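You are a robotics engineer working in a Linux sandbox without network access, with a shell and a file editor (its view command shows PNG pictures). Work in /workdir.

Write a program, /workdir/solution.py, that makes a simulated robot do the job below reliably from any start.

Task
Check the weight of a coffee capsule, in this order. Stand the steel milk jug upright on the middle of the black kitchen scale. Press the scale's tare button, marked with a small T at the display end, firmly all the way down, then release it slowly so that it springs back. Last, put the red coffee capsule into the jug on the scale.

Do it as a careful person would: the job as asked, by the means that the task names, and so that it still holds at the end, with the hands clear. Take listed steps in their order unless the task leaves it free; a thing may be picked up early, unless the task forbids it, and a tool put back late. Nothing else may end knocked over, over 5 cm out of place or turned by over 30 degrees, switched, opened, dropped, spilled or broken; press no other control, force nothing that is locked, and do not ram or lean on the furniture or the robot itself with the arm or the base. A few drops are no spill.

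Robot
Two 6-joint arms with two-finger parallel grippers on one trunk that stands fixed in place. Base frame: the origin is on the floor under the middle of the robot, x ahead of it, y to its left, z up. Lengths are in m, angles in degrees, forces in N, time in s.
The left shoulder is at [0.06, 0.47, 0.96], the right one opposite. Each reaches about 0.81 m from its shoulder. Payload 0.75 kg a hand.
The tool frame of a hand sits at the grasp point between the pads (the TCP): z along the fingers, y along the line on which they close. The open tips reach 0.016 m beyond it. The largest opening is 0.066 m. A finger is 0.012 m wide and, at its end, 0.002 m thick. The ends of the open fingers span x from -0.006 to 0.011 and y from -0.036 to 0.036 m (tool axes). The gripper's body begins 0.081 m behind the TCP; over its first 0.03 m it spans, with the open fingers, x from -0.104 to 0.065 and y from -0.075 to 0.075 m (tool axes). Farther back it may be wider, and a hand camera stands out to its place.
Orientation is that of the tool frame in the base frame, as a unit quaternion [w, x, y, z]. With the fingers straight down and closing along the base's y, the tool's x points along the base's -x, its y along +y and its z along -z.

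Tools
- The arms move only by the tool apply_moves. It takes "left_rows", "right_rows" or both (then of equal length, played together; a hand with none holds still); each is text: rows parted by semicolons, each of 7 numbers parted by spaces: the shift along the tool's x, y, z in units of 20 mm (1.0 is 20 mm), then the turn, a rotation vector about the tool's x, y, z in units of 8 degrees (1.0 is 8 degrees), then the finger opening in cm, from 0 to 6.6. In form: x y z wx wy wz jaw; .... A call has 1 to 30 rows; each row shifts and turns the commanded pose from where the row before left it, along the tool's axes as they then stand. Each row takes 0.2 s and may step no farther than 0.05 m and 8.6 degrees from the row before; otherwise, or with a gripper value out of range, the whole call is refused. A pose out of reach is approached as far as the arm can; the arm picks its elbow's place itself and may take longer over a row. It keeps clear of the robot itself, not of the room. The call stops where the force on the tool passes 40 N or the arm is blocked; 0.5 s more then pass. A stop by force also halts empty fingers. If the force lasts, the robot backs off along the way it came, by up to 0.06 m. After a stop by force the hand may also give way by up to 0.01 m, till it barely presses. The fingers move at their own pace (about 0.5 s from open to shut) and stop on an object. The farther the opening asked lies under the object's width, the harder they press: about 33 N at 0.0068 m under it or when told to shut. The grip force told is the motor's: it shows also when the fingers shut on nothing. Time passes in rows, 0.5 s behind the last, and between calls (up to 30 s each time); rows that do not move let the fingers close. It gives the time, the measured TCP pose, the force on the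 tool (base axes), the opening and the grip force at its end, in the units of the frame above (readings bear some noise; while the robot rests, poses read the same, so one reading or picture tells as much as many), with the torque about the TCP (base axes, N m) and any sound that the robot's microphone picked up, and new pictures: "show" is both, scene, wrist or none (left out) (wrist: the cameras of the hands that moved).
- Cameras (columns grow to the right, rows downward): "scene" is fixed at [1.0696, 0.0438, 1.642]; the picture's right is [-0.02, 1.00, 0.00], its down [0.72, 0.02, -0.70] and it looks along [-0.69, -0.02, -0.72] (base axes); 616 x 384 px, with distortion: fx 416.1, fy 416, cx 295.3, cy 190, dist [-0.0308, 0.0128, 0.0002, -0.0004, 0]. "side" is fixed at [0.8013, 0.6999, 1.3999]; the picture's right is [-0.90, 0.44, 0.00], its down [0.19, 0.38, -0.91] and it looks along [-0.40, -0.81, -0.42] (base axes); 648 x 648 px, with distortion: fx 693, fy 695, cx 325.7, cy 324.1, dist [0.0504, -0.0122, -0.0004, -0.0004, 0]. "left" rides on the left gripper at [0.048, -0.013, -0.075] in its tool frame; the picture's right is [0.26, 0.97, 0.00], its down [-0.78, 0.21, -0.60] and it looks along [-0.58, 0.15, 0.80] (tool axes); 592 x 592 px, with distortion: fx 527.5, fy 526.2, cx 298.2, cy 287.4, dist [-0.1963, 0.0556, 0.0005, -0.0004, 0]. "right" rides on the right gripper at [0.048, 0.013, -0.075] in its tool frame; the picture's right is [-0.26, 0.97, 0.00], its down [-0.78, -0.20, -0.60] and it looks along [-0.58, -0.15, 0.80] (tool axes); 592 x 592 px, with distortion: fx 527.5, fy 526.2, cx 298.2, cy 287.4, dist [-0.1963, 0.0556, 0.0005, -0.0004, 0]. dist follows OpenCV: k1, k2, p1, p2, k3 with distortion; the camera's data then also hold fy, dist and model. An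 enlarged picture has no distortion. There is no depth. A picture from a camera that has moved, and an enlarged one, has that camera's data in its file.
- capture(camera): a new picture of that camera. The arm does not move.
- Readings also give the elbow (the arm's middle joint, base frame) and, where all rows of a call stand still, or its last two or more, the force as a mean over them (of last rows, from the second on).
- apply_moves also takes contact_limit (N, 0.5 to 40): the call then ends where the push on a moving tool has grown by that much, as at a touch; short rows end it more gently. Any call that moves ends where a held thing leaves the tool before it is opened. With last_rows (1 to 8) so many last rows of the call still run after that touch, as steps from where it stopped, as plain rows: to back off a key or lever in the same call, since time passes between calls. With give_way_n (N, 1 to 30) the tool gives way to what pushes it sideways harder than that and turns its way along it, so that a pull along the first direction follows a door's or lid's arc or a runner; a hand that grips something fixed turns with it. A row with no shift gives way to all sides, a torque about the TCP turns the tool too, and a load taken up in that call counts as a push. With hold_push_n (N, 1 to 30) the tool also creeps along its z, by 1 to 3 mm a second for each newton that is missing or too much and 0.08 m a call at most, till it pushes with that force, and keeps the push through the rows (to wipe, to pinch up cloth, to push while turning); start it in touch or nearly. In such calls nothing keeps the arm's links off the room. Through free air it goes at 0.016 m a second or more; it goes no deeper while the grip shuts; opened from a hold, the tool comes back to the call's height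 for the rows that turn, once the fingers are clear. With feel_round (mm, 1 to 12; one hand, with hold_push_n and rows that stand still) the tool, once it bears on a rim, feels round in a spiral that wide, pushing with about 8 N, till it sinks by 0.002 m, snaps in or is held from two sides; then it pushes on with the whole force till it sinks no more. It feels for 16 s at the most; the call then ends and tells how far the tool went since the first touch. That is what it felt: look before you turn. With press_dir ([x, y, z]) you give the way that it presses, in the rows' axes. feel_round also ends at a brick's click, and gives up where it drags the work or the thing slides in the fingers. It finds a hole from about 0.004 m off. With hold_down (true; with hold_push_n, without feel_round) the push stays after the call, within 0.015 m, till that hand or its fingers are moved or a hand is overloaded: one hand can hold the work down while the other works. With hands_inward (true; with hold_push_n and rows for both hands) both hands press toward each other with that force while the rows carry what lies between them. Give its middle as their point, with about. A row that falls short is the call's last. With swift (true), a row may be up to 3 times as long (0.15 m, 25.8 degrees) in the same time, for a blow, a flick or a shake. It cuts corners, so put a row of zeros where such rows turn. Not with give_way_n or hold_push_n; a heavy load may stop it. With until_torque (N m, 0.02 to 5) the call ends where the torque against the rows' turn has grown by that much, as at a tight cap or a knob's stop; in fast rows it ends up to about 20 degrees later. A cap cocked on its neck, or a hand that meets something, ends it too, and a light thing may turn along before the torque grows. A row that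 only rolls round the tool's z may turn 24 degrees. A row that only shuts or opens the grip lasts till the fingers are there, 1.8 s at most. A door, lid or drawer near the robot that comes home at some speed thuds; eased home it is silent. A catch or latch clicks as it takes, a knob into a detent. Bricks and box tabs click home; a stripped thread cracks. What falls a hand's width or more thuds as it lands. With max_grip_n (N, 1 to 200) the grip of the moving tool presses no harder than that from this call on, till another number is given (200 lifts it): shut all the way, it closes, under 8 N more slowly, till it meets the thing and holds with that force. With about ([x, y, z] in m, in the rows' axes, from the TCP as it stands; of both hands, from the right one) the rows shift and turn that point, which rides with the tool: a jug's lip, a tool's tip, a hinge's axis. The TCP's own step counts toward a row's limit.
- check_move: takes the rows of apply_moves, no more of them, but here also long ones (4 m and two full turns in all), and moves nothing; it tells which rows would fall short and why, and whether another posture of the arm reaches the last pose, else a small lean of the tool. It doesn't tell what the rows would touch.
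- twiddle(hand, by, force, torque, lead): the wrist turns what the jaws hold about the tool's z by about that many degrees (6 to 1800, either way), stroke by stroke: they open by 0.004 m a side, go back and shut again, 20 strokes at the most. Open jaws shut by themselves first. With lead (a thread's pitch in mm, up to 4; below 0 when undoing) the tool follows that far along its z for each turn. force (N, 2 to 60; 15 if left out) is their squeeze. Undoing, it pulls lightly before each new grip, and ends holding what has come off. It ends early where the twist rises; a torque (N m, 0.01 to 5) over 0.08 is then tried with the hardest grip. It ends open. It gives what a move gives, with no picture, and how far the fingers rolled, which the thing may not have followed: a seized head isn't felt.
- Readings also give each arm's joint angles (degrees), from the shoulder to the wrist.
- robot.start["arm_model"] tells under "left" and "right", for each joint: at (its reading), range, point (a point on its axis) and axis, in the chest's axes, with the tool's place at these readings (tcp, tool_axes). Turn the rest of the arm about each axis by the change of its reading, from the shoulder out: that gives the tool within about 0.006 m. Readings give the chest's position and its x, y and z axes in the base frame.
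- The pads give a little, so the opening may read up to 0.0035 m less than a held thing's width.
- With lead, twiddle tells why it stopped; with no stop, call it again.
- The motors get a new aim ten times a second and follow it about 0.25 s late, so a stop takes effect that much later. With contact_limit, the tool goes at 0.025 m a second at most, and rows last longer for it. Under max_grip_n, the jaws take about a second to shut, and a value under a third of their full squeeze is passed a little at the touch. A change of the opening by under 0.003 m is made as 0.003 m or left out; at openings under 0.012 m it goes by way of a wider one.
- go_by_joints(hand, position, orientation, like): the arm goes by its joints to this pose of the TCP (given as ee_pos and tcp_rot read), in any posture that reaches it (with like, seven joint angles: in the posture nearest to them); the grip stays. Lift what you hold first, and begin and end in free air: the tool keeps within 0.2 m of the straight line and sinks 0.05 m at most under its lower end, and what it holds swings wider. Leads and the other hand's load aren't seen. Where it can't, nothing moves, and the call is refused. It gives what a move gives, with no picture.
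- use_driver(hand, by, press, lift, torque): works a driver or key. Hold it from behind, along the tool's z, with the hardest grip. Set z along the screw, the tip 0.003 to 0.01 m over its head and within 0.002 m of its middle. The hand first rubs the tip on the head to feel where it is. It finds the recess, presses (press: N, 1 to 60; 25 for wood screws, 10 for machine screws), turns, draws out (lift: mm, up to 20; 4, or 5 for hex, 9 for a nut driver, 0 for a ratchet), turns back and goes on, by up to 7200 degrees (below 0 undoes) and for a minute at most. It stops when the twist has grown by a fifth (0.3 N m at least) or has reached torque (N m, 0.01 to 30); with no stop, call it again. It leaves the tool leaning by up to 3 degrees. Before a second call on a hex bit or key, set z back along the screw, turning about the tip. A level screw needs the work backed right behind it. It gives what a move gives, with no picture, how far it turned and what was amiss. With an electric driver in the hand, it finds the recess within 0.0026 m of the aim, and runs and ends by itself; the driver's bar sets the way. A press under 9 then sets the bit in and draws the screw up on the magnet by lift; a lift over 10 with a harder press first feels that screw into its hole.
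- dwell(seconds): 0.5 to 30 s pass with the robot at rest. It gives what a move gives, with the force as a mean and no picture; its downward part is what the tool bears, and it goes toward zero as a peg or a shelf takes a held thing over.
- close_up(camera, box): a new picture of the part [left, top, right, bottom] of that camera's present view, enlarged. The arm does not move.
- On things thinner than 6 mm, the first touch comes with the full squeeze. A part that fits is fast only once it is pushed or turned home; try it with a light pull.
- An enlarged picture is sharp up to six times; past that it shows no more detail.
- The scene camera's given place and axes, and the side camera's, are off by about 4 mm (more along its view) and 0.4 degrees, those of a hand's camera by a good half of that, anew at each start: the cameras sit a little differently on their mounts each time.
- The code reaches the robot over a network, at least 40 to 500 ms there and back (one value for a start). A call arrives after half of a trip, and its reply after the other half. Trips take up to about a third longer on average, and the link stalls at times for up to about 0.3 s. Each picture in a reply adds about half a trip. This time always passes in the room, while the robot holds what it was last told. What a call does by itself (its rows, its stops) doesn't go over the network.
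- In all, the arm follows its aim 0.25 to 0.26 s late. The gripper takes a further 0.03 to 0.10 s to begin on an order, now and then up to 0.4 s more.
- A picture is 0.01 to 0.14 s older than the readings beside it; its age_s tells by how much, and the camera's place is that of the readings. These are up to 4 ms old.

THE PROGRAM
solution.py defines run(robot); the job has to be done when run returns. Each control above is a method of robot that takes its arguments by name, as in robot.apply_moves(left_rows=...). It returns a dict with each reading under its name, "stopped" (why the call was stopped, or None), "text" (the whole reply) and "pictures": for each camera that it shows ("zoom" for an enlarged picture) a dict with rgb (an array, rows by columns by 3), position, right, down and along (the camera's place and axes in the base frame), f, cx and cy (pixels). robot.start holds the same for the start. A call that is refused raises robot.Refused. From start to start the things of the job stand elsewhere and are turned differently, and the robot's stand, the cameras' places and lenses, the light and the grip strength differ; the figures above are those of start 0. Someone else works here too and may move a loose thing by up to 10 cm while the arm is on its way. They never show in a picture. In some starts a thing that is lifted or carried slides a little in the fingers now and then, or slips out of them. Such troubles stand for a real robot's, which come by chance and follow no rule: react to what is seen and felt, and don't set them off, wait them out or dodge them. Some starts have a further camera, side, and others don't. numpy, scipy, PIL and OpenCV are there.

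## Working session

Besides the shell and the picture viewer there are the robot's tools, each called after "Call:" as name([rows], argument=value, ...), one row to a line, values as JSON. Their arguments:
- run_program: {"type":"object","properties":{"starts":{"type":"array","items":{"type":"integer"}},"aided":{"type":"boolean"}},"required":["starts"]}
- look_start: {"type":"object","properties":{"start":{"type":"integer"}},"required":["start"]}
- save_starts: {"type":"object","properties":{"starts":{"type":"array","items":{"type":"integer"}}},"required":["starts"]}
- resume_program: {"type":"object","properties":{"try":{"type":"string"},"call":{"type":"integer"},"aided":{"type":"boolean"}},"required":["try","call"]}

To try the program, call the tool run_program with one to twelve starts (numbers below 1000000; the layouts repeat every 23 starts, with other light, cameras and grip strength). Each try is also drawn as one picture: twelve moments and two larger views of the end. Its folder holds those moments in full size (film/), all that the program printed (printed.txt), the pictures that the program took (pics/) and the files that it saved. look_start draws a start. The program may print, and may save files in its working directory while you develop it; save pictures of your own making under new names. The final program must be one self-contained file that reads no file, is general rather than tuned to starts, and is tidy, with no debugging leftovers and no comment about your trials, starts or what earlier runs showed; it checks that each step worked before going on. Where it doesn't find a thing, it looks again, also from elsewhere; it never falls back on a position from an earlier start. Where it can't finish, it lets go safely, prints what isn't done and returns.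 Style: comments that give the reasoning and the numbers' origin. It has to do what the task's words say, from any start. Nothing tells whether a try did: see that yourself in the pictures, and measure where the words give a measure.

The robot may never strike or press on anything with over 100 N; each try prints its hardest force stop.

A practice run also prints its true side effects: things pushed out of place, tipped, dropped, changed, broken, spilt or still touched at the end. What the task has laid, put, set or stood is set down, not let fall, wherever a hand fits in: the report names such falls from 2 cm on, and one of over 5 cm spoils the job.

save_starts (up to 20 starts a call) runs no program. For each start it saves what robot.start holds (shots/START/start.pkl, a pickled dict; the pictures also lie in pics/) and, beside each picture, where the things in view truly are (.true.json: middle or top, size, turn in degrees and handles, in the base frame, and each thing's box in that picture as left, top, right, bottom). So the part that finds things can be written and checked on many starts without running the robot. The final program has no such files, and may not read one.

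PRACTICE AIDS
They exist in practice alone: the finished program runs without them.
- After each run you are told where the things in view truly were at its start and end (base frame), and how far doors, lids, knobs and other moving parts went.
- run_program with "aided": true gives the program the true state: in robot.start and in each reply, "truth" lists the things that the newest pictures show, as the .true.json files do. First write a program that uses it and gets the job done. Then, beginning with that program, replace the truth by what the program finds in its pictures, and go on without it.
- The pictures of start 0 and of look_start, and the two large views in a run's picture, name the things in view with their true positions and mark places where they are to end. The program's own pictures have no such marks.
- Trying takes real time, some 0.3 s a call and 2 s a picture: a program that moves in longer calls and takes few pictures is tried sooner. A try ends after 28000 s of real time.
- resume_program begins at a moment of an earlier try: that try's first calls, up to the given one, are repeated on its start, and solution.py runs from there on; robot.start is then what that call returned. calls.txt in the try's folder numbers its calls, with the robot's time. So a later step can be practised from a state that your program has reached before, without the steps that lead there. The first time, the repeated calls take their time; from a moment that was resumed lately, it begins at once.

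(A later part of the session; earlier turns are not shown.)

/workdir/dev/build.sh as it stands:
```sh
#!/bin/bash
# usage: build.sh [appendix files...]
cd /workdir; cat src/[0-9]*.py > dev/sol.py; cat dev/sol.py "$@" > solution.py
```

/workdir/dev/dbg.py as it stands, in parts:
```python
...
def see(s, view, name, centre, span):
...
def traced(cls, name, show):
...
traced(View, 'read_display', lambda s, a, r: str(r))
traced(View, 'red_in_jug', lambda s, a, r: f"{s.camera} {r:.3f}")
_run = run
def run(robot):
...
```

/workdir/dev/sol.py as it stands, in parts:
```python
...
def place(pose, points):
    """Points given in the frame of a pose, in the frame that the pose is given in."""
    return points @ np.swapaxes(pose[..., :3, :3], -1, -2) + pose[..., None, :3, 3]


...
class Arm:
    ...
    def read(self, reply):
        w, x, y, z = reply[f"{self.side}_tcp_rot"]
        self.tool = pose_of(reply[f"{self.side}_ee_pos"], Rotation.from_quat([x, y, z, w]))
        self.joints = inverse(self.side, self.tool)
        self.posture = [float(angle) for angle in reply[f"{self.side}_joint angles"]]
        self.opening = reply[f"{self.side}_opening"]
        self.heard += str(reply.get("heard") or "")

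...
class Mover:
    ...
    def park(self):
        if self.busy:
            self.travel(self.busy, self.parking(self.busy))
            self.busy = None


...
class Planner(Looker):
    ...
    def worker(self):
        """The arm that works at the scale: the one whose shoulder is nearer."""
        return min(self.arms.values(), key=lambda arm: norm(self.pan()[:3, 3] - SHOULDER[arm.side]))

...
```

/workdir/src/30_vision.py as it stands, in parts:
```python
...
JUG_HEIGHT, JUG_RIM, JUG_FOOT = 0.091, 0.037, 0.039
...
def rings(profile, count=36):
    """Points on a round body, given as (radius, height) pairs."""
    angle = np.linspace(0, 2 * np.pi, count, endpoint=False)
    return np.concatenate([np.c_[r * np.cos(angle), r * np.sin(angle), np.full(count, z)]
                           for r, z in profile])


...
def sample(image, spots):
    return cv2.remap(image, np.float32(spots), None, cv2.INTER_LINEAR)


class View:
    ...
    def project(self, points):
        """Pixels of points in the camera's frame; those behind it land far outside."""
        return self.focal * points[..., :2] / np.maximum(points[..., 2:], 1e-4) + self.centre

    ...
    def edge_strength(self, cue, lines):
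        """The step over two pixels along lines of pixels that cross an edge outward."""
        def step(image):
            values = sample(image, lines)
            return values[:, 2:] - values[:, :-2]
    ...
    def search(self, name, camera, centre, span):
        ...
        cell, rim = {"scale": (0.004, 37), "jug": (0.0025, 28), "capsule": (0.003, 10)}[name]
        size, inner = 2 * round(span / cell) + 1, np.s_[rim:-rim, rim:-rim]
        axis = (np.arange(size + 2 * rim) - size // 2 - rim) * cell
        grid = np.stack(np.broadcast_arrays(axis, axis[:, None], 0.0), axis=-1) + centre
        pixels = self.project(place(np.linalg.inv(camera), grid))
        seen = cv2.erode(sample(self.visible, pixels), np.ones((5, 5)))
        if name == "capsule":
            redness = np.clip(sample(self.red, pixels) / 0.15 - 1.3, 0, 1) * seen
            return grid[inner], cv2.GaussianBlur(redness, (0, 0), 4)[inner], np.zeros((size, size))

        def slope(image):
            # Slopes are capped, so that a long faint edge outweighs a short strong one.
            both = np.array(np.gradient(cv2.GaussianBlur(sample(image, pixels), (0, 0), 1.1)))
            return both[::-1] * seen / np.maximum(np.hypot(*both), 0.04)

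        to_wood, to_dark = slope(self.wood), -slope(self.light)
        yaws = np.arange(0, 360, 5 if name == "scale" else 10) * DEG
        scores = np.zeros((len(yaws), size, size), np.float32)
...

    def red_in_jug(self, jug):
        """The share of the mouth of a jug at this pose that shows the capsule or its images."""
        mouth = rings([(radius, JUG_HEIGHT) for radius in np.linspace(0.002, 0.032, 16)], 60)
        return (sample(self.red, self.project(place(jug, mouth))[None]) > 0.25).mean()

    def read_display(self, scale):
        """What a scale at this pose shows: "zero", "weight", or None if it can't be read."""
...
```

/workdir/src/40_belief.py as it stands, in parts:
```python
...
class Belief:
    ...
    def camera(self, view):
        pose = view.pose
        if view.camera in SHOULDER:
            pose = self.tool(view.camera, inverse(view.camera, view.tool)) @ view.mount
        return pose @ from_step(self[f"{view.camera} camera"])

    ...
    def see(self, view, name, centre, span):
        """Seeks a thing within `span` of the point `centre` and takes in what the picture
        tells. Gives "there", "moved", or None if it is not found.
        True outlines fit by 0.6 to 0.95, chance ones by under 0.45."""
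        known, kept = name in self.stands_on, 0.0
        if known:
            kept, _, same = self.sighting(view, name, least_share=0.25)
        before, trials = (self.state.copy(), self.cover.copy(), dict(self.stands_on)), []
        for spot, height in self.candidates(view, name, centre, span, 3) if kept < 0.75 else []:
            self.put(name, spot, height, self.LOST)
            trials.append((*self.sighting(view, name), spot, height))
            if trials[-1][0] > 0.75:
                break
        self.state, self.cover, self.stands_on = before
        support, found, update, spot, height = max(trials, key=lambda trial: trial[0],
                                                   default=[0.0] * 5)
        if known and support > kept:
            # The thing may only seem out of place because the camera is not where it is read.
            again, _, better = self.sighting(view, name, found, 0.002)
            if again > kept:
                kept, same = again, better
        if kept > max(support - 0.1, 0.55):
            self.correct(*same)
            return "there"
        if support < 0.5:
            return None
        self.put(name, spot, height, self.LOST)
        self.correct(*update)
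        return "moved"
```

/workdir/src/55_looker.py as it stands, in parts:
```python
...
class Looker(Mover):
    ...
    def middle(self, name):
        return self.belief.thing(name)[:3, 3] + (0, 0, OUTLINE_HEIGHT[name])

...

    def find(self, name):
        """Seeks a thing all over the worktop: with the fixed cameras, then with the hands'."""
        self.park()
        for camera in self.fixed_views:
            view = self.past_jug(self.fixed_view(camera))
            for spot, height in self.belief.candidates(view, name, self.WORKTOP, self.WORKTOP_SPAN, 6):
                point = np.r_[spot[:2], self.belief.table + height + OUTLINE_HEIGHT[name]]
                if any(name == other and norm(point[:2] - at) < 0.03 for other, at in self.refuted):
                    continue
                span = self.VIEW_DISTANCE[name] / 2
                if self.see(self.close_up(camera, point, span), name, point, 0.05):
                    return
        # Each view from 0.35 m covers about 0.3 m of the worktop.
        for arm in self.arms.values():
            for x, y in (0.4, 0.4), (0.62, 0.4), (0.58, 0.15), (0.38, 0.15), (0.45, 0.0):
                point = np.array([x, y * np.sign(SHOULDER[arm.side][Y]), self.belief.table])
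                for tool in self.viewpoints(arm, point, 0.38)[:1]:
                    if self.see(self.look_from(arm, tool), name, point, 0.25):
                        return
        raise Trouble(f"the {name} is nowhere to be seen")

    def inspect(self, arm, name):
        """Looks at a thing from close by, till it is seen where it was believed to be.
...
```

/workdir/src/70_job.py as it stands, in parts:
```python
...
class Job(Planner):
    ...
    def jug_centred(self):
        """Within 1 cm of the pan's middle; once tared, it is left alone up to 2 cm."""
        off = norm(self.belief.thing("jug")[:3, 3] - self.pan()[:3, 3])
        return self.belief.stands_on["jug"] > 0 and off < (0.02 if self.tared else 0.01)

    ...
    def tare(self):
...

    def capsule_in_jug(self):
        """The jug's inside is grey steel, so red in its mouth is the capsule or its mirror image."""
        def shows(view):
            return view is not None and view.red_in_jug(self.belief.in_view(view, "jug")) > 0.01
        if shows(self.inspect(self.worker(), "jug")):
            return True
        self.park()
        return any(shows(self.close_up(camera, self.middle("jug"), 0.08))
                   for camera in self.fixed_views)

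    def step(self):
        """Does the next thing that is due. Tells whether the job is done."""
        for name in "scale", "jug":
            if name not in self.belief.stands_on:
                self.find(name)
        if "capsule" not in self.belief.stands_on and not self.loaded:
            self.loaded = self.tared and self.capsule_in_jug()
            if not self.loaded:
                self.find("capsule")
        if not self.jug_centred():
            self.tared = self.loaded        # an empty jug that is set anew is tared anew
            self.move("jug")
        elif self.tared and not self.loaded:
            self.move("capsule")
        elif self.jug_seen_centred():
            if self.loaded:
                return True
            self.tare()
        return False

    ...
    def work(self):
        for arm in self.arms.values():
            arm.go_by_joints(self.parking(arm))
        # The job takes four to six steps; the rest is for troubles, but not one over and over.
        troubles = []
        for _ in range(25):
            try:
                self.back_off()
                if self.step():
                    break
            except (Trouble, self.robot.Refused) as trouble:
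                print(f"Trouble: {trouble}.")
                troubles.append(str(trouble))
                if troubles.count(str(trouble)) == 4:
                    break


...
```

```bash
cd /workdir; python3 - <<'E'
import re
def sub(f,a,b):
    s=open(f).read(); assert s.count(a)==1,(f,a,s.count(a)); open(f,'w').write(s.replace(a,b))
sub('src/30_vision.py','''    def red_in_jug(self, jug):
        """The share of the mouth of a jug at this pose that shows the capsule or its images."""
        mouth = rings([(radius, JUG_HEIGHT) for radius in np.linspace(0.002, 0.032, 16)], 60)
        return (sample(self.red, self.project(place(jug, mouth))[None]) > 0.25).mean()

''','')
sub('src/30_vision.py','''            return grid[inner], cv2.GaussianBlur(redness, (0, 0), 4)[inner], np.zeros((size, size))
''','''            scores = cv2.GaussianBlur(redness, (0, 0), 4)[inner] - 0.15     # knots in wood stay under
            return grid[inner], scores, np.zeros((size, size))
''')
sub('src/40_belief.py','if support < 0.5:','if support < 0.55:')
sub('src/55_looker.py','''    def find(self, name):
        """Seeks a thing all over the worktop: with the fixed cameras, then with the hands'."""
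        self.park()
''','''    def survey(self, name):
        """Seeks a thing all over the worktop with the fixed cameras. Tells whether it showed."""
        self.park()
''')
sub('src/55_looker.py','''name, point, 0.05):
                    return
''','''name, point, 0.05):
                    return True
        return False

    def find(self, name):
        """Seeks a thing with the fixed cameras, then with the hands'."""
        if self.survey(name):
            return
''')
s=open('src/70_job.py').read()
a=s.index('    def capsule_in_jug'); b=s.index('    def step')
s=s[:a]+'''    def capsule_in_jug(self):
        """The jug's wall can hide the capsule from every camera. So it counts as inside
        when the display has left zero and it is not seen lying anywhere else."""
        arm = self.worker()
        if self.read_display(arm) == "zero":
            return False
        view = self.inspect(arm, "jug")
        return not (self.see(view, "capsule", self.middle("jug")) or self.survey("capsule"))

'''+s[b:]
s=s.replace('''if troubles.count(str(trouble)) == 4:''','''if troubles.count(str(trouble)) == (1 if 'nowhere' in str(trouble) else 4):''')
s=s.replace('''            if self.loaded:
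                return True
            self.tare()
        return False''','''            self.tare()
        return False''').replace('''        if not self.jug_centred():
            self.tared''','''        if self.loaded and self.jug_centred():
            return True
        if not self.jug_centred():
            self.tared''')
open('src/70_job.py','w').write(s)
sub('dev/dbg.py','''traced(View, 'red_in_jug', lambda s, a, r: f"{s.camera} {r:.3f}")\n''','')
E
dev/build.sh dev/dbg.py; python3 -c "import ast;ast.parse(open('solution.py').read())"; sed -n '/def step/,/def back_off/p' src/70_job.py
```

```text
    def step(self):
        """Does the next thing that is due. Tells whether the job is done."""
        for name in "scale", "jug":
            if name not in self.belief.stands_on:
                self.find(name)
        if "capsule" not in self.belief.stands_on and not self.loaded:
            self.loaded = self.tared and self.capsule_in_jug()
            if not self.loaded:
                self.find("capsule")
        if self.loaded and self.jug_centred():
            return True
        if not self.jug_centred():
            self.tared = self.loaded        # an empty jug that is set anew is tared anew
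            self.move("jug")
        elif self.tared and not self.loaded:
            self.move("capsule")
        elif self.jug_seen_centred():
            self.tare()
        return False

    def back_off(self):
```

Call:
run_program(starts=[1,2,3,4,5,7,9,10,11,12,13,14], aided=true)

```text
start 1: the program ran to its end; ended at 35 s after 29 calls; force stops 0; side effects: none; picture: runs/015_start1/film.png
truly, at the start (base frame, m): milk pitcher middle [0.313, -0.128, 0.945], turned -135.0 degrees; kitchen scale pan top [0.628, 0.078, 0.918], turned -90.0 degrees; kitchen scale tare button middle [0.524, 0.023, 0.919], slid to -0.0 (shut 0.0, open 0.002); coffee capsule middle [0.541, -0.082, 0.913], turned -24.0 degrees; kitchen scale middle [0.61, 0.078, 0.909], turned -90.0 degrees; saucer middle [0.62, -0.222, 0.91], turned -90.0 degrees
truly, at the end (base frame, m): milk pitcher middle [0.313, -0.128, 0.945], turned -135.0 degrees; kitchen scale pan top [0.628, 0.078, 0.918], turned -90.0 degrees; kitchen scale tare button middle [0.524, 0.023, 0.919], slid to -0.0 (shut 0.0, open 0.002); coffee capsule middle [0.541, -0.082, 0.913], turned -24.0 degrees; teaspoon middle [0.62, -0.48, 0.907], turned -6.0 degrees
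truly, parts that move: kitchen scale tare button slides from 0 (shut) to 2 (open) mm: -0 at the start, -0 to -0 on the way, -0 at the end
Trouble: neither hand has a safe way to move the jug.
Trouble: neither hand has a safe way to move the jug.
Trouble: neither hand has a safe way to move the jug.
Trouble: neither hand has a safe way to move the jug.
Not done: the jug is not on the middle of the scale; the scale is not tared; the capsule is not in the jug.

start 2: the program ran to its end; ended at 162 s after 103 calls; force stops 0; side effects: none; picture: runs/015_start2/film.png
truly, at the start (base frame, m): milk pitcher middle [0.452, -0.164, 0.945], turned -52.0 degrees; kitchen scale pan top [0.616, 0.03, 0.918], turned -90.0 degrees; kitchen scale tare button middle [0.512, -0.025, 0.919], slid to -0.0 (shut 0.0, open 0.002); coffee capsule middle [0.666, -0.11, 0.913], turned -135.0 degrees; saucer middle [0.608, -0.27, 0.91], turned -90.0 degrees; kitchen scale middle [0.598, 0.03, 0.909], turned -90.0 degrees
truly, at the end (base frame, m): milk pitcher middle [0.603, 0.037, 0.963], turned 134.0 degrees; kitchen scale pan top [0.616, 0.03, 0.918], turned -90.0 degrees; kitchen scale tare button middle [0.512, -0.025, 0.919], slid to -0.0 (shut 0.0, open 0.002); coffee capsule middle [0.398, 0.057, 0.913], turned -73.0 degrees; kitchen scale middle [0.598, 0.03, 0.909], turned -90.0 degrees; saucer middle [0.608, -0.27, 0.91], turned -90.0 degrees
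truly, parts that move: kitchen scale tare button slides from 0 (shut) to 2 (open) mm: -0 at the start, -0 to 2 on the way, -0 at the end
Trouble: the jug has been moved.
Trouble: row 13 steps farther than a row can; nothing moved.
Trouble: row 14 steps farther than a row can; nothing moved.
Trouble: row 14 steps farther than a row can; nothing moved.
Trouble: row 14 steps farther than a row can; nothing moved.
Trouble: row 14 steps farther than a row can; nothing moved.
The hand could not be parked: row 14 steps farther than a row can; nothing moved.
Not done: the capsule is not in the jug.

start 3: the program ran to its end; ended at 189 s after 116 calls; force stops 0; side effects: none; picture: runs/015_start3/film.png
truly, at the start (base frame, m): milk pitcher middle [0.365, -0.148, 0.945], turned -30.0 degrees; kitchen scale pan top [0.551, 0.08, 0.918], turned -90.0 degrees; kitchen scale tare button middle [0.447, 0.025, 0.919], slid to -0.0 (shut 0.0, open 0.002); coffee capsule middle [0.541, -0.098, 0.913], turned -130.0 degrees; kitchen scale middle [0.533, 0.08, 0.909], turned -90.0 degrees; saucer middle [0.543, -0.22, 0.91], turned -90.0 degrees
truly, at the end (base frame, m): milk pitcher middle [0.545, 0.096, 0.963], turned 120.0 degrees; kitchen scale pan top [0.551, 0.08, 0.918], turned -90.0 degrees; kitchen scale tare button middle [0.447, 0.025, 0.919], slid to -0.0 (shut 0.0, open 0.002); coffee capsule middle [0.555, 0.082, 0.935], turned -119.0 degrees; saucer middle [0.543, -0.22, 0.91], turned -90.0 degrees; teaspoon middle [0.62, -0.38, 0.907], turned -6.0 degrees
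truly, parts that move: kitchen scale tare button slides from 0 (shut) to 2 (open) mm: -0 at the start, -0 to 2 on the way, -0 at the end
Done.

start 4: the program ran to its end; ended at 158 s after 95 calls; force stops 0; side effects: none; picture: runs/015_start4/film.png
truly, at the start (base frame, m): milk pitcher middle [0.398, 0.062, 0.945], turned 137.0 degrees; kitchen scale pan top [0.594, 0.23, 0.918], turned -90.0 degrees; kitchen scale tare button middle [0.49, 0.175, 0.919], slid to -0.0 (shut 0.0, open 0.002); coffee capsule middle [0.503, 0.085, 0.913], turned -62.0 degrees; kitchen scale middle [0.576, 0.23, 0.909], turned -90.0 degrees
truly, at the end (base frame, m): milk pitcher middle [0.585, 0.24, 0.963], turned 135.0 degrees; kitchen scale pan top [0.594, 0.23, 0.918], turned -90.0 degrees; kitchen scale tare button middle [0.49, 0.175, 0.919], slid to -0.0 (shut 0.0, open 0.002); coffee capsule middle [0.613, 0.222, 0.935], turned -75.0 degrees; kitchen scale middle [0.576, 0.23, 0.909], turned -90.0 degrees
truly, parts that move: kitchen scale tare button slides from 0 (shut) to 2 (open) mm: -0 at the start, -0 to 2 on the way, -0 at the end
Trouble: the left arm stopped in row 7 (left hand): the held thing left the tool; the commanded pose is now the measured one.
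Done.

start 5: the program ran to its end; ended at 139 s after 87 calls; force stops 0; side effects: none; picture: runs/015_start5/film.png
truly, at the start (base frame, m): milk pitcher middle [0.386, -0.026, 0.945], turned -163.0 degrees; kitchen scale pan top [0.628, 0.197, 0.918], turned -90.0 degrees; kitchen scale tare button middle [0.524, 0.142, 0.919], slid to -0.0 (shut 0.0, open 0.002); coffee capsule middle [0.445, 0.106, 0.913], turned 42.0 degrees; kitchen scale middle [0.61, 0.197, 0.909], turned -90.0 degrees
truly, at the end (base frame, m): milk pitcher middle [0.616, 0.2, 0.963], turned -177.0 degrees; kitchen scale tare button middle [0.524, 0.142, 0.919], slid to -0.0 (shut 0.0, open 0.002); coffee capsule middle [0.622, 0.197, 0.936], turned 76.0 degrees
truly, parts that move: kitchen scale tare button slides from 0 (shut) to 2 (open) mm: -0 at the start, -0 to 2 on the way, -0 at the end
Trouble: the jug has been moved.
Done.

start 7: the program ran to its end; ended at 192 s after 122 calls; force stops 0; side effects: none; picture: runs/015_start7/film.png
truly, at the start (base frame, m): milk pitcher middle [0.362, -0.122, 0.945], turned 136.0 degrees; kitchen scale pan top [0.628, 0.117, 0.918], turned -90.0 degrees; kitchen scale tare button middle [0.524, 0.062, 0.919], slid to -0.0 (shut 0.0, open 0.002); coffee capsule middle [0.45, 0.063, 0.913], turned 159.0 degrees; teaspoon middle [0.62, -0.38, 0.907], turned -6.0 degrees
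truly, at the end (base frame, m): milk pitcher middle [0.62, 0.129, 0.963], turned 135.0 degrees; kitchen scale pan top [0.628, 0.117, 0.918], turned -90.0 degrees; kitchen scale tare button middle [0.524, 0.062, 0.919], slid to -0.0 (shut 0.0, open 0.002); coffee capsule middle [0.63, 0.104, 0.936], turned -82.0 degrees; teaspoon middle [0.62, -0.38, 0.907], turned -6.0 degrees
truly, parts that move: kitchen scale tare button slides from 0 (shut) to 2 (open) mm: -0 at the start, -0 to 2 on the way, -0 at the end
Done.

start 9: the program ran to its end; ended at 141 s after 75 calls; force stops 0; side effects: none; picture: runs/015_start9/film.png
truly, at the start (base frame, m): milk pitcher middle [0.311, -0.12, 0.945], turned 6.0 degrees; kitchen scale pan top [0.487, 0.08, 0.918], turned -90.0 degrees; kitchen scale tare button middle [0.383, 0.025, 0.919], slid to -0.0 (shut 0.0, open 0.002); coffee capsule middle [0.312, -0.021, 0.913], turned 47.0 degrees; saucer middle [0.479, -0.22, 0.91], turned -90.0 degrees; kitchen scale middle [0.469, 0.08, 0.909], turned -90.0 degrees
truly, at the end (base frame, m): milk pitcher middle [0.512, 0.077, 0.963], turned 2.0 degrees; kitchen scale pan top [0.487, 0.08, 0.918], turned -90.0 degrees; kitchen scale tare button middle [0.383, 0.025, 0.919], slid to -0.0 (shut 0.0, open 0.002); coffee capsule middle [0.49, 0.08, 0.935], turned 88.0 degrees; saucer middle [0.479, -0.22, 0.91], turned -90.0 degrees; teaspoon middle [0.62, -0.38, 0.907], turned -6.0 degrees
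truly, parts that move: kitchen scale tare button slides from 0 (shut) to 2 (open) mm: -0 at the start, -0 to 2 on the way, -0 at the end
Done.

start 10: the program ran to its end; ended at 108 s after 81 calls; force stops 0; side effects: none; picture: runs/015_start10/film.png
truly, at the start (base frame, m): milk pitcher middle [0.361, 0.011, 0.945], turned 167.0 degrees; kitchen scale pan top [0.562, 0.18, 0.918], turned -90.0 degrees; kitchen scale tare button middle [0.458, 0.125, 0.919], slid to -0.0 (shut 0.0, open 0.002); coffee capsule middle [0.58, 0.056, 0.913], turned -58.0 degrees; kitchen scale middle [0.544, 0.18, 0.909], turned -90.0 degrees
truly, at the end (base frame, m): milk pitcher middle [0.549, 0.191, 0.963], turned 135.0 degrees; kitchen scale pan top [0.562, 0.18, 0.918], turned -90.0 degrees; kitchen scale tare button middle [0.458, 0.125, 0.919], slid to -0.0 (shut 0.0, open 0.002); coffee capsule middle [0.551, 0.186, 0.935], turned -87.0 degrees
truly, parts that move: kitchen scale tare button slides from 0 (shut) to 2 (open) mm: -0 at the start, -0 to 2 on the way, -0 at the end
Done.

start 11: the program ran to its end; ended at 102 s after 78 calls; force stops 0; side effects: milk pitcher tipped; picture: runs/015_start11/film.png
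truly, at the start (base frame, m): milk pitcher middle [0.299, -0.134, 0.945], turned 124.0 degrees; kitchen scale pan top [0.523, 0.08, 0.918], turned -90.0 degrees; kitchen scale tare button middle [0.419, 0.025, 0.919], slid to -0.0 (shut 0.0, open 0.002); coffee capsule middle [0.519, -0.098, 0.913], turned 15.0 degrees; saucer middle [0.515, -0.22, 0.91], turned -90.0 degrees; kitchen scale middle [0.505, 0.08, 0.909], turned -90.0 degrees
truly, at the end (base frame, m): milk pitcher middle [0.469, 0.158, 0.972], turned -172.0 degrees; kitchen scale pan top [0.523, 0.08, 0.918], turned -90.0 degrees; kitchen scale tare button middle [0.419, 0.025, 0.919], slid to -0.0 (shut 0.0, open 0.002); coffee capsule middle [0.519, -0.098, 0.913], turned 15.0 degrees; saucer middle [0.515, -0.22, 0.91], turned -90.0 degrees; teaspoon middle [0.62, -0.38, 0.907], turned -6.0 degrees
truly, parts that move: kitchen scale tare button slides from 0 (shut) to 2 (open) mm: -0 at the start, -0 to -0 on the way, -0 at the end
Trouble: the jug is not where it was thought to be.
Trouble: neither hand has a safe way to move the jug.
Trouble: neither hand has a safe way to move the jug.
Trouble: neither hand has a safe way to move the jug.
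Trouble: neither hand has a safe way to move the jug.
Not done: the jug is not on the middle of the scale; the scale is not tared; the capsule is not in the jug.

start 12: the program ran to its end; ended at 127 s after 88 calls; force stops 0; side effects: none; picture: runs/015_start12/film.png
truly, at the start (base frame, m): milk pitcher middle [0.459, -0.115, 0.945], turned 146.0 degrees; kitchen scale pan top [0.692, 0.18, 0.918], turned -90.0 degrees; kitchen scale tare button middle [0.588, 0.125, 0.919], slid to -0.0 (shut 0.0, open 0.002); coffee capsule middle [0.506, 0.001, 0.913], turned 61.0 degrees
truly, at the end (base frame, m): milk pitcher middle [0.685, 0.195, 0.963], turned 134.0 degrees; kitchen scale pan top [0.692, 0.18, 0.918], turned -90.0 degrees; kitchen scale tare button middle [0.588, 0.125, 0.919], slid to -0.0 (shut 0.0, open 0.002); coffee capsule middle [0.696, 0.185, 0.935], turned 42.0 degrees
truly, parts that move: kitchen scale tare button slides from 0 (shut) to 2 (open) mm: -0 at the start, -0 to 2 on the way, -0 at the end
Trouble: the capsule has been moved.
Done.

start 13: the program ran to its end; ended at 14 s after 15 calls; force stops 0; side effects: none; picture: runs/015_start13/film.png
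truly, at the start (base frame, m): milk pitcher middle [0.363, 0.065, 0.945], turned 26.0 degrees; kitchen scale pan top [0.628, 0.245, 0.918], turned -90.0 degrees; kitchen scale tare button middle [0.524, 0.19, 0.919], slid to -0.0 (shut 0.0, open 0.002); coffee capsule middle [0.508, 0.034, 0.913], turned 56.0 degrees; kitchen scale middle [0.61, 0.245, 0.909], turned -90.0 degrees
truly, at the end (base frame, m): milk pitcher middle [0.363, 0.065, 0.945], turned 26.0 degrees; kitchen scale pan top [0.628, 0.245, 0.918], turned -90.0 degrees; kitchen scale tare button middle [0.524, 0.19, 0.919], slid to -0.0 (shut 0.0, open 0.002); coffee capsule middle [0.508, 0.034, 0.913], turned 56.0 degrees
truly, parts that move: kitchen scale tare button slides from 0 (shut) to 2 (open) mm: -0 at the start, -0 to -0 on the way, -0 at the end
Trouble: 6.61 is not a number from 0 to 6.6.
Trouble: 6.61 is not a number from 0 to 6.6.
Trouble: 6.61 is not a number from 0 to 6.6.
Trouble: 6.61 is not a number from 0 to 6.6.
The hand could not be parked: 6.61 is not a number from 0 to 6.6.
Not done: the jug is not on the middle of the scale; the scale is not tared; the capsule is not in the jug.

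start 14: the program ran to its end; ended at 13 s after 15 calls; force stops 0; side effects: none; picture: runs/015_start14/film.png
truly, at the start (base frame, m): milk pitcher middle [0.428, -0.113, 0.945], turned -17.0 degrees; kitchen scale pan top [0.628, 0.084, 0.918], turned -90.0 degrees; kitchen scale tare button middle [0.524, 0.029, 0.919], slid to -0.0 (shut 0.0, open 0.002); coffee capsule middle [0.627, -0.051, 0.913], turned -116.0 degrees; kitchen scale middle [0.61, 0.084, 0.909], turned -90.0 degrees
truly, at the end (base frame, m): milk pitcher middle [0.428, -0.113, 0.945], turned -17.0 degrees; kitchen scale pan top [0.628, 0.084, 0.918], turned -90.0 degrees; kitchen scale tare button middle [0.524, 0.029, 0.919], slid to -0.0 (shut 0.0, open 0.002); coffee capsule middle [0.627, -0.051, 0.913], turned -116.0 degrees; teaspoon middle [0.62, -0.48, 0.907], turned -6.0 degrees
truly, parts that move: kitchen scale tare button slides from 0 (shut) to 2 (open) mm: -0 at the start, -0 to -0 on the way, -0 at the end
Trouble: 6.61 is not a number from 0 to 6.6.
Trouble: 6.61 is not a number from 0 to 6.6.
Trouble: 6.61 is not a number from 0 to 6.6.
Trouble: 6.61 is not a number from 0 to 6.6.
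The hand could not be parked: 6.61 is not a number from 0 to 6.6.
Not done: the jug is not on the middle of the scale; the scale is not tared; the capsule is not in the jug.
```

```bash
cd /workdir; echo == 1; cat runs/015_start1/debug.txt | head -20; echo == 2; grep -v '^  #' runs/015_start2/debug.txt | cut -c1-170; tail -22 runs/015_start2/debug.txt | cut -c1-170
```

```text
== 1
 #4 SEE scene scale moved 0.97/1.0 chg [603.4  76.4   0.1] err [-6.6 -1.6  0.1] table 891.7
 #6 SEE scene jug None 0.17/1.0 0.15/1.0 0.17/1.0 chg [0. 0. 0.] err [-325.4  115.6  135. ] table 891.7
 #7 SEE scene jug None 0.22/1.0 0.14/1.0 0.13/1.0 chg [0. 0. 0.] err [-325.4  115.6  135. ] table 891.7
 #8 SEE scene jug None 0.18/1.0 0.12/1.0 0.10/1.0 chg [0. 0. 0.] err [-325.4  115.6  135. ] table 891.7
 #9 SEE scene jug None 0.21/1.0 0.09/1.0 0.09/1.0 chg [0. 0. 0.] err [-325.4  115.6  135. ] table 891.7
 #10 SEE scene jug None 0.20/1.0 0.12/1.0 0.07/1.0 chg [0. 0. 0.] err [-325.4  115.6  135. ] table 891.7
 #11 SEE scene jug None 0.09/1.0 0.15/1.0 0.10/1.0 chg [0. 0. 0.] err [-325.4  115.6  135. ] table 891.7
  #13 t19 left to [ 278.  393. 1142.] miss [-0.9  3.7  2.3] bend 81 open 66.0 F [11.3, -2.8, 11.9]
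 #14 SEE left jug None 0.28/0.8 0.12/1.0 0.18/1.0 chg [0. 0. 0.] err [-325.4  115.6  135. ] table 891.7
  #15 t22 left to [ 477.  386. 1131.] miss [-0.6 -0.9 -0.4] bend 44 open 66.0 F [-18.8, 3.6, -13.8]
 #16 SEE left jug None 0.31/1.0 0.12/1.0 0.18/1.0 chg [0. 0. 0.] err [-325.4  115.6  135. ] table 891.7
  #17 t26 left to [ 427.  207. 1118.] miss [-1.4 -1.8 -2.5] bend 46 open 66.0 F [2.9, -1.7, 7.8]
 #18 SEE left jug moved 0.58/1.0 0.21/1.0 0.12/0.9 chg [ 808.4   -6.6 -140.2] err [483.1 109.1  -5.2] table 892.4
  #19 t30 left to [ 299.  471. 1151.] miss [ 1.6 -2.   1.6] bend 77 open 66.0 F [11.6, -0.8, 8.6]
 #21 SEE scene capsule moved 1.00/1.0 chg [535.9 -85.   -0. ] err [-5.1 -3.  -0. ] table 892.7
TROUBLE neither hand has a safe way to move the jug
TROUBLE neither hand has a safe way to move the jug
TROUBLE neither hand has a safe way to move the jug
TROUBLE neither hand has a safe way to move the jug
END clock 30.3 calls 30
== 2
 #4 SEE scene scale moved 0.97/1.0 chg [590.5  25.7   0.4] err [-7.5 -4.3  0.4] table 895.9
 #6 SEE scene jug moved 0.90/1.0 chg [ 435.4 -155.9  -52.2] err [-5.8 -5.7 -0.2] table 895.6
 #8 SEE scene capsule moved 0.91/1.0 chg [ 662.1 -114.5   -0. ] err [-3.9 -4.5  0. ] table 895.6
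PLAN #10 jug right  lean24 bend53 roll-104 gap 44 -> [ 435.7 -155.9  895.6] yaw 135
 #12 SEE right jug there 0.88/1.0 chg [2.8 0.6 0.2] err [-2.7 -5.1 -0. ] table 897.0
PLAN #12 jug right  lean24 bend51 roll-105 gap 44 -> [ 438.6 -155.3  897. ] yaw 135
 #14 SEE right jug moved 0.10/1.0 0.95/1.0 0.21/1.0 chg [-51.   48.9   0.5] err [ 4.4 -3.2  0.5] table 898.2
TROUBLE the jug has been moved
PLAN #18 jug right  lean24 bend59 roll-100 gap 44 -> [ 387.6 -106.4  898.2] yaw 150
 #20 SEE right jug there 0.91/1.0 chg [ 0.2  0.9 -0.1] err [ 2.8 -3.   0.4] table 899.9
PLAN #20 jug right  lean24 bend59 roll-99 gap 44 -> [ 386.  -106.2  899.9] yaw 150
 #22 SEE right jug there 0.91/1.0 chg [0.2 0.1 0. ] err [ 3.  -2.9  0.4] table 900.4
GRASP #25 jug opening 4.8
PLAN #36 jug left  lean40 bend54 roll-54 gap 43 -> [616.2  29.  918.4] yaw 135
 #38 SEE left scale there 0.19/0.8 0.93/0.8 0.90/0.8 chg [ 1.6  2.1 -0.4] err [1.8 0.9 0. ] table 899.1
 #40 SEE left jug there 0.89/1.0 chg [-1.6  2.2  1.6] err [3.1 0.5 0.6] table 898.9
PLAN #40 jug left  lean40 bend54 roll-53 gap 43 -> [618.7  30.7 916.9] yaw 135
 #42 SEE left jug there 0.82/1.0 chg [ 0.3  0.3 -0.3] err [3.5 0.8 0.4] table 898.4
GRASP #47 jug opening 4.1
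 #52 SEE scene scale there 0.97/0.7 chg [-0.1  0.   0.1] err [2.8 1.  0.1] table 898.6
 #58 SEE left jug there 0.88/1.0 chg [ 0.3 -3.6 -0.8] err [3.9 2.6 0.2] table 898.4
 #60 SEE left scale there 0.90/0.7 chg [ 0.2  0.1 -0. ] err [ 3.2  1.8 -0.1] table 898.3
JUG_SEEN_CENTRED #60 True [-0.3 -4.7]
PLAN_PRESS #60 lean40 bend48 roll3
 #62 SEE left scale None 1.00/0.2 0.40/0.4 0.33/0.4 0.31/0.4 chg [0. 0. 0.] err [ 3.2  1.8 -0.1] table 898.3
 #63 SEE scene scale there 0.96/0.8 chg [-0.1  0.2  0.1] err [ 3.1  2.  -0.1] table 898.4
  SOUND 66 click
 #72 SEE left scale there 0.73/0.7 0.82/0.7 0.73/0.7 chg [-0.   0.2 -0. ] err [ 3.2  2.  -0.2] table 898.5
READ_DISPLAY #72 zero
PLAN #76 capsule right  lean48 bend41 roll23 gap 12 -> [400.   60.  898.5] yaw 60
 #79 SEE right capsule there 0.77/1.0 chg [-0.2 -0.2 -0. ] err [ 4.3  0.9 -0. ] table 898.3
PLAN #79 capsule right  lean48 bend41 roll24 gap 15 -> [400.   60.  898.3] yaw 60
 #81 SEE right capsule there 0.94/1.0 chg [-0.4 -0.2  0. ] err [ 3.9  0.7 -0. ] table 898.8
GRASP #85 capsule opening 26.7
  REFUSED apply_moves row 13 steps farther than a row can; nothing moved
  REFUSED apply_moves row 14 steps farther than a row can; nothing moved
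  REFUSED apply_moves row 14 steps farther than a row can; nothing moved
  REFUSED apply_moves row 14 steps farther than a row can; nothing moved
  REFUSED apply_moves row 14 steps farther than a row can; nothing moved
  REFUSED apply_moves row 14 steps farther than a row can; nothing moved
END clock 161.9 calls 98
 #81 SEE right capsule there 0.94/1.0 chg [-0.4 -0.2  0. ] err [ 3.9  0.7 -0. ] table 898.8
  #83 t139 right to [ 671. -112.  908.] miss [-0.1 -3.6 -2.5] bend 42 open 46.1 F [-21.2, -14.8, -0.6]
  #84 t140 right to [ 671. -112.  908.] miss [ 0.5  1.2 -1.4] bend 41 open 46.1 F [-19.4, -14.6, 0.2]
GRASP #85 capsule opening 26.7
  #86 t144 right to [ 672. -111.  958.] miss [-1.3 -1.6 -5.2] bend 42 open 26.7 F [22.3, 17.0, -2.2]
  #87 t149 right to [396.  64. 958.] miss [ 0.8  0.1 -3. ] bend 69 open 24.7 F [-1.4, -3.0, 3.5]
  #88 t150 right to [395.  63. 923.] miss [0.7 1.2 0.2] bend 69 open 24.7 F [-12.8, -12.4, 0.9]
  #89 t152 right to [394.  62. 904.] miss [2.8 0.5 9.8] bend 69 open 24.7 F [-1.5, -2.8, 9.7]
  #91 t155 right to [390.  24. 935.] miss [1.  1.3 2. ] bend 76 open 45.7 F [11.6, 14.0, -3.5]
  #92 t157 right to [ 386.   20. 1060.] miss [-0.  -3.7 -1.6] bend 76 open 45.7 F [4.8, 5.3, -4.5]
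  REFUSED apply_moves row 13 steps farther than a row can; nothing moved
  #93 t158 right to [ 386.   16. 1059.] miss [-0.2 -0.2 -0. ] bend 76 open 45.7 F [4.1, 4.3, -4.3]
  REFUSED apply_moves row 14 steps farther than a row can; nothing moved
  #94 t159 right to [ 385.   16. 1059.] miss [-0.   0.   0.5] bend 76 open 45.7 F [5.3, 5.7, -4.1]
  REFUSED apply_moves row 14 steps farther than a row can; nothing moved
  #95 t160 right to [ 385.   16. 1059.] miss [-0.1 -0.   0.4] bend 76 open 45.7 F [4.4, 5.8, -3.3]
  REFUSED apply_moves row 14 steps farther than a row can; nothing moved
  #96 t161 right to [ 385.   16. 1060.] miss [-0.   0.   0.3] bend 76 open 45.7 F [6.3, 7.7, -1.4]
  REFUSED apply_moves row 14 steps farther than a row can; nothing moved
  #97 t162 right to [ 385.   16. 1060.] miss [-0.4  0.1  0.4] bend 76 open 45.7 F [6.8, 7.0, -0.8]
  REFUSED apply_moves row 14 steps farther than a row can; nothing moved
END clock 161.9 calls 98
```

```bash
cd /workdir; echo == 11; cat runs/015_start11/debug.txt | cut -c1-170 | head -90; echo == 4;  grep -v '^  #' runs/015_start4/debug.txt | cut -c1-170
```

```text
== 11
 #4 SEE scene scale moved 0.96/0.9 chg [507.1  73.7  -0.5] err [ 2.1 -6.3 -0.5] table 895.2
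 #6 SEE scene jug moved 0.79/1.0 chg [ 308.1 -155.3  123.8] err [-0.7 -6.8 -0.2] table 894.9
 #8 SEE scene capsule moved 0.79/1.0 chg [ 520.2 -105.4   -0. ] err [ 1.2 -7.4 -0. ] table 895.0
PLAN #10 jug left  lean28 bend44 roll-18 gap 44 -> [525.   74.1 913. ] yaw 120
  #11 t14 left to [ 393.  142. 1098.] miss [0.  1.2 3.8] bend 46 open 65.9 F [-14.9, 15.3, -12.4]
 #13 SEE left scale there 0.23/0.8 0.71/0.8 0.22/0.8 0.34/0.9 0.72/0.8 chg [-3.4  3.8 -0.1] err [-1.4 -2.  -0.5] table 897.3
  #14 t19 left to [ 256.  -78. 1068.] miss [-3.3  1.1  1. ] bend 36 open 65.9 F [-8.4, 26.0, -11.1]
 #15 SEE left jug there 0.89/1.0 chg [2.6 2.9 0.1] err [-1.9  1.1 -0.3] table 895.0
PLAN #15 jug left  lean28 bend47 roll-20 gap 44 -> [522.9  79.1 913. ] yaw 120
  #16 t21 left to [ 260.  -86. 1018.] miss [-0.8  0.7 -1.5] bend 49 open 65.9 F [10.4, -26.9, 7.2]
 #17 SEE left jug there 0.83/1.0 chg [-1.4  0.7 -0.1] err [-3.3  1.8 -0.3] table 894.1
  #19 t24 left to [ 273. -106.  973.] miss [ 1.2 -1.4  0.9] bend 47 open 35.8 F [-8.0, 22.8, -4.2]
  #20 t25 left to [ 273. -106.  973.] miss [ 1.7  0.1 -2.6] bend 48 open 35.8 F [9.8, -29.4, 3.6]
  #21 t26 left to [ 273. -106.  973.] miss [-1.4 -0.6  0.4] bend 48 open 35.8 F [-1.4, 1.7, -8.4]
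GRASP #22 jug opening 5.1
  #23 t29 left to [ 272. -103. 1023.] miss [-0.9  0.2 -6.3] bend 48 open 6.7 F [7.5, -17.8, -0.8]
  #24 t34 left to [ 494.  121. 1026.] miss [-2.5 -0.6  3.4] bend 64 open 7.4 F [-15.2, 7.4, -2.7]
  #25 t35 left to [ 496.  120. 1010.] miss [ 2.9 -0.   2.3] bend 64 open 7.4 F [-14.2, 7.7, -2.6]
  #26 t37 left to [497. 120. 990.] miss [ 3.3  1.  18.1] bend 63 open 7.4 F [-14.4, 10.3, 6.8]
 #27 SEE scene scale there 0.66/0.4 0.46/0.7 0.08/0.7 0.26/0.7 chg [ 0.  -0.5 -0. ] err [-1.6 -0.5 -0.5] table 894.4
  #29 t40 left to [ 488.  141. 1040.] miss [-0.2  2.   1.8] bend 63 open 36.5 F [-1.3, 0.1, -10.2]
  #30 t41 left to [ 483.  146. 1069.] miss [0.3 1.  2.6] bend 63 open 36.5 F [6.8, -4.8, -2.8]
  #31 t43 left to [ 452.  116. 1090.] miss [ 1.  -0.9 -4.2] bend 45 open 36.5 F [-17.3, 16.0, -13.4]
 #33 SEE left jug None 0.00/0.0 0.10/1.0 0.12/0.8 0.06/0.9 0.00/0.0 chg [0. 0. 0.] err [ 36.6 -81.3 -68.5] table 894.3
  #34 t47 left to [ 377.  160. 1172.] miss [0.1 1.7 1.1] bend 48 open 65.9 F [15.6, -13.6, 13.7]
 #35 SEE left jug None 0.03/1.0 0.20/1.0 0.17/1.0 0.09/1.0 0.23/1.0 chg [0. 0. 0.] err [ 36.6 -81.3 -68.5] table 894.3
TROUBLE the jug is not where it was thought to be
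  #36 t48 left to [ 378.  162. 1173.] miss [-0.9  0.4 -0.3] bend 48 open 65.9 F [14.6, -12.8, 10.8]
  #37 t51 left to [ 299.  461. 1155.] miss [-0.9  1.6  1.9] bend 77 open 65.9 F [10.8, -0.8, 9.7]
 #39 SEE scene jug None 0.25/1.0 0.16/1.0 0.12/1.0 chg [0. 0. 0.] err [ 36.6 -81.3 -68.5] table 894.3
 #40 SEE scene jug None 0.13/1.0 0.20/1.0 0.16/1.0 chg [0. 0. 0.] err [ 36.6 -81.3 -68.5] table 894.3
 #41 SEE scene jug None 0.27/1.0 0.13/1.0 0.17/1.0 chg [0. 0. 0.] err [ 36.6 -81.3 -68.5] table 894.3
 #42 SEE scene jug None 0.13/1.0 0.20/1.0 0.15/1.0 chg [0. 0. 0.] err [ 36.6 -81.3 -68.5] table 894.3
 #43 SEE scene jug None 0.13/1.0 0.13/1.0 0.12/1.0 chg [0. 0. 0.] err [ 36.6 -81.3 -68.5] table 894.3
 #44 SEE scene jug None 0.26/1.0 0.13/1.0 0.16/1.0 chg [0. 0. 0.] err [ 36.6 -81.3 -68.5] table 894.3
 #46 SEE side jug None 0.16/1.0 0.12/1.0 0.16/1.0 chg [0. 0. 0.] err [ 36.6 -81.3 -68.5] table 894.3
 #47 SEE side jug None 0.22/1.0 0.14/1.0 0.12/1.0 chg [0. 0. 0.] err [ 36.6 -81.3 -68.5] table 894.3
 #48 SEE side jug None 0.21/1.0 0.12/1.0 0.11/1.0 chg [0. 0. 0.] err [ 36.6 -81.3 -68.5] table 894.3
 #49 SEE side jug None 0.18/1.0 0.08/1.0 0.12/1.0 chg [0. 0. 0.] err [ 36.6 -81.3 -68.5] table 894.3
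 #50 SEE side jug None 0.16/1.0 0.12/1.0 0.12/1.0 chg [0. 0. 0.] err [ 36.6 -81.3 -68.5] table 894.3
 #51 SEE side jug None 0.30/1.0 0.12/1.0 0.09/1.0 chg [0. 0. 0.] err [ 36.6 -81.3 -68.5] table 894.3
  #52 t70 left to [ 274.  386. 1149.] miss [-0.1  1.6  0.8] bend 80 open 65.9 F [12.3, -1.6, 11.5]
 #53 SEE left jug None 0.21/1.0 0.20/1.0 0.11/1.0 chg [0. 0. 0.] err [ 36.6 -81.3 -68.5] table 894.3
  #54 t73 left to [ 475.  381. 1141.] miss [ 0.7  0.7 -2.6] bend 42 open 65.9 F [-20.3, 3.1, -16.0]
 #55 SEE left jug None 0.16/1.0 0.18/1.0 0.17/1.0 chg [0. 0. 0.] err [ 36.6 -81.3 -68.5] table 894.3
  #56 t77 left to [ 423.  203. 1129.] miss [-1.4 -1.  -2.5] bend 46 open 65.9 F [17.1, -10.9, 13.9]
 #57 SEE left jug None 0.35/1.0 0.27/1.0 0.14/1.0 chg [0. 0. 0.] err [ 36.6 -81.3 -68.5] table 894.3
  #58 t80 left to [ 268.  208. 1151.] miss [ 0.3 -1.4  1.7] bend 60 open 65.9 F [11.3, -12.1, 10.5]
 #59 SEE left jug None 0.18/1.0 0.18/1.0 0.13/1.0 chg [0. 0. 0.] err [ 36.6 -81.3 -68.5] table 894.3
  #60 t82 left to [ 318.  100. 1129.] miss [-0.6 -0.4  0.8] bend 44 open 65.9 F [-11.9, 17.4, -13.8]
 #61 SEE left jug None 0.13/1.0 0.07/1.0 0.32/0.7 chg [0. 0. 0.] err [ 36.6 -81.3 -68.5] table 894.3
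  #62 t87 left to [ 299.  461. 1155.] miss [ 0.9 -2.5  1.9] bend 77 open 65.9 F [12.4, -0.8, 9.1]
  #63 t88 right to [ 277. -393. 1143.] miss [-1.1 -1.1  1.4] bend 81 open 65.9 F [11.6, 3.5, 11.8]
 #65 SEE right jug None 0.14/1.0 0.14/1.0 0.12/1.0 chg [0. 0. 0.] err [ 36.6 -81.3 -68.5] table 894.3
  #66 t92 right to [ 476. -386. 1132.] miss [-0.7  0.9  1.1] bend 43 open 65.9 F [-20.5, -2.5, -14.1]
 #67 SEE right jug None 0.33/1.0 0.34/1.0 0.33/1.0 chg [0. 0. 0.] err [ 36.6 -81.3 -68.5] table 894.3
  #68 t95 right to [ 426. -207. 1118.] miss [0.  1.5 0.4] bend 45 open 65.9 F [3.4, 2.2, 9.1]
 #69 SEE right jug moved 0.59/1.0 0.25/1.0 0.21/1.0 chg [ 256.  -134.5  -45.6] err [ 292.5 -215.8 -114.1] table 894.2
  #70 t99 right to [ 302. -470. 1151.] miss [-0.4  0.9  0.5] bend 77 open 65.9 F [11.9, 0.8, 9.9]
TROUBLE neither hand has a safe way to move the jug
TROUBLE neither hand has a safe way to move the jug
TROUBLE neither hand has a safe way to move the jug
TROUBLE neither hand has a safe way to move the jug
END clock 98.7 calls 79
== 4
 #4 SEE scene scale moved 0.97/1.0 chg [572.  234.9   0.3] err [-4.   4.9  0.3] table 899.6
 #6 SEE scene jug moved 0.88/1.0 chg [408.2  51.7 136.5] err [-2.6  1.6 -0.5] table 899.4
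 #8 SEE scene capsule moved 0.86/1.0 chg [500.7  87.5   0. ] err [-2.3  2.5 -0. ] table 899.9
PLAN #10 jug left  lean24 bend81 roll-11 gap 44 -> [591.3 234.2 917.9] yaw 135
 #13 SEE left scale there 0.14/0.8 0.81/0.9 0.80/0.9 chg [ 0.  -2.1  0.1] err [-2.7  2.   0.4] table 899.4
 #15 SEE left jug there 0.88/1.0 chg [-0.6  1.4  0.2] err [-2.6  0.6 -0.2] table 898.3
PLAN #15 jug left  lean24 bend81 roll-14 gap 44 -> [591.2 232.7 916.3] yaw 135
 #17 SEE left jug there 0.89/1.0 chg [-1.1  1.8 -0. ] err [-3.7  2.4 -0.3] table 900.0
GRASP #20 jug opening 4.3
 #25 SEE scene scale there 0.95/0.9 chg [0.4 0.7 0. ] err [-3.6  4.8  0.3] table 900.4
 #31 SEE left jug there 0.70/1.0 0.46/1.0 0.05/1.0 0.11/1.0 chg [ 1.4 -1.   1.2] err [-4.8  4.1  1.6] table 900.6
 #33 SEE left scale there 0.84/0.8 chg [ 0.5 -0.4 -0. ] err [-4.   3.3  0.3] table 900.8
JUG_SEEN_CENTRED #33 True [ 3.1 -1.2]
PLAN_PRESS #33 lean10 bend63 roll-19
 #35 SEE left scale there 0.86/0.4 chg [-0.7  0.6  0.1] err [-4.7  3.9  0.4] table 901.6
  SOUND 38 click
 #44 SEE left scale there 0.87/0.7 chg [ 0.   0.2 -0. ] err [-4.7  4.1  0.4] table 901.4
READ_DISPLAY #44 zero
PLAN #48 capsule left  lean24 bend49 roll59 gap 21 -> jug
 #50 SEE left jug there 0.59/1.0 0.48/1.0 0.06/0.9 0.14/1.0 chg [ 0.  -0.3 -0.4] err [-5.   4.6  1.2] table 901.6
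 #52 SEE left capsule there 0.94/1.0 chg [ 0.3 -0.   0. ] err [-4.1  2.9 -0. ] table 901.5
PLAN #52 capsule left  lean24 bend49 roll59 gap 21 -> jug
 #54 SEE left capsule there 0.84/1.0 chg [0.7 0.3 0. ] err [-3.4  3.2 -0. ] table 901.3
GRASP #58 capsule opening 27.3
  STOP 59 stopped in row 7 (left hand): the held thing left the tool; the commanded pose is now the measured one
TROUBLE the left arm stopped in row 7 (left hand): the held thing left the tool; the commanded pose is now the measured one
 #64 SEE left scale there 0.87/0.7 chg [ 0.4  0.2 -0. ] err [-3.1  4.3  0.3] table 901.0
READ_DISPLAY #64 zero
 #67 SEE scene capsule moved 0.88/1.0 chg [ 2.9 -2.4  0. ] err [-3.2  2.9  0. ] table 901.1
PLAN #69 capsule left  lean20 bend47 roll45 gap 18 -> jug
 #71 SEE left jug there 0.67/1.0 0.46/1.0 0.09/1.0 0.08/1.0 chg [ 0.1 -0.2 -0. ] err [-3.4  5.2  1.1] table 901.3
 #73 SEE left capsule there 0.98/1.0 chg [ 0.2 -0.3  0. ] err [-3.1  2.4  0. ] table 901.3
PLAN #73 capsule left  lean20 bend46 roll-52 gap 19 -> jug
 #75 SEE left capsule there 0.85/1.0 chg [-0.1  0.2 -0. ] err [-3.2  2.6  0. ] table 901.2
GRASP #78 capsule opening 28.1
PLAN_DROP #79 lean25 bend48 roll-2
 #82 SEE scene jug there 0.73/1.0 0.81/1.0 0.78/1.0 chg [ 0.1 -0.1 -0. ] err [-3.3  5.1  1.1] table 900.9
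 #90 SEE left scale there 0.87/0.7 chg [0.2 0.  0. ] err [-2.8  4.1  0.4] table 901.0
READ_DISPLAY #90 weight
 #92 SEE left jug there 0.69/1.0 0.56/1.0 0.07/1.0 0.15/1.0 chg [ 0.2 -0.1  0. ] err [-3.1  5.2  1.2] table 901.2
 #92 SEE left capsule None  chg [0. 0. 0.] err [-110.1 -136.3    0. ] table 901.2
END clock 157.1 calls 96
```

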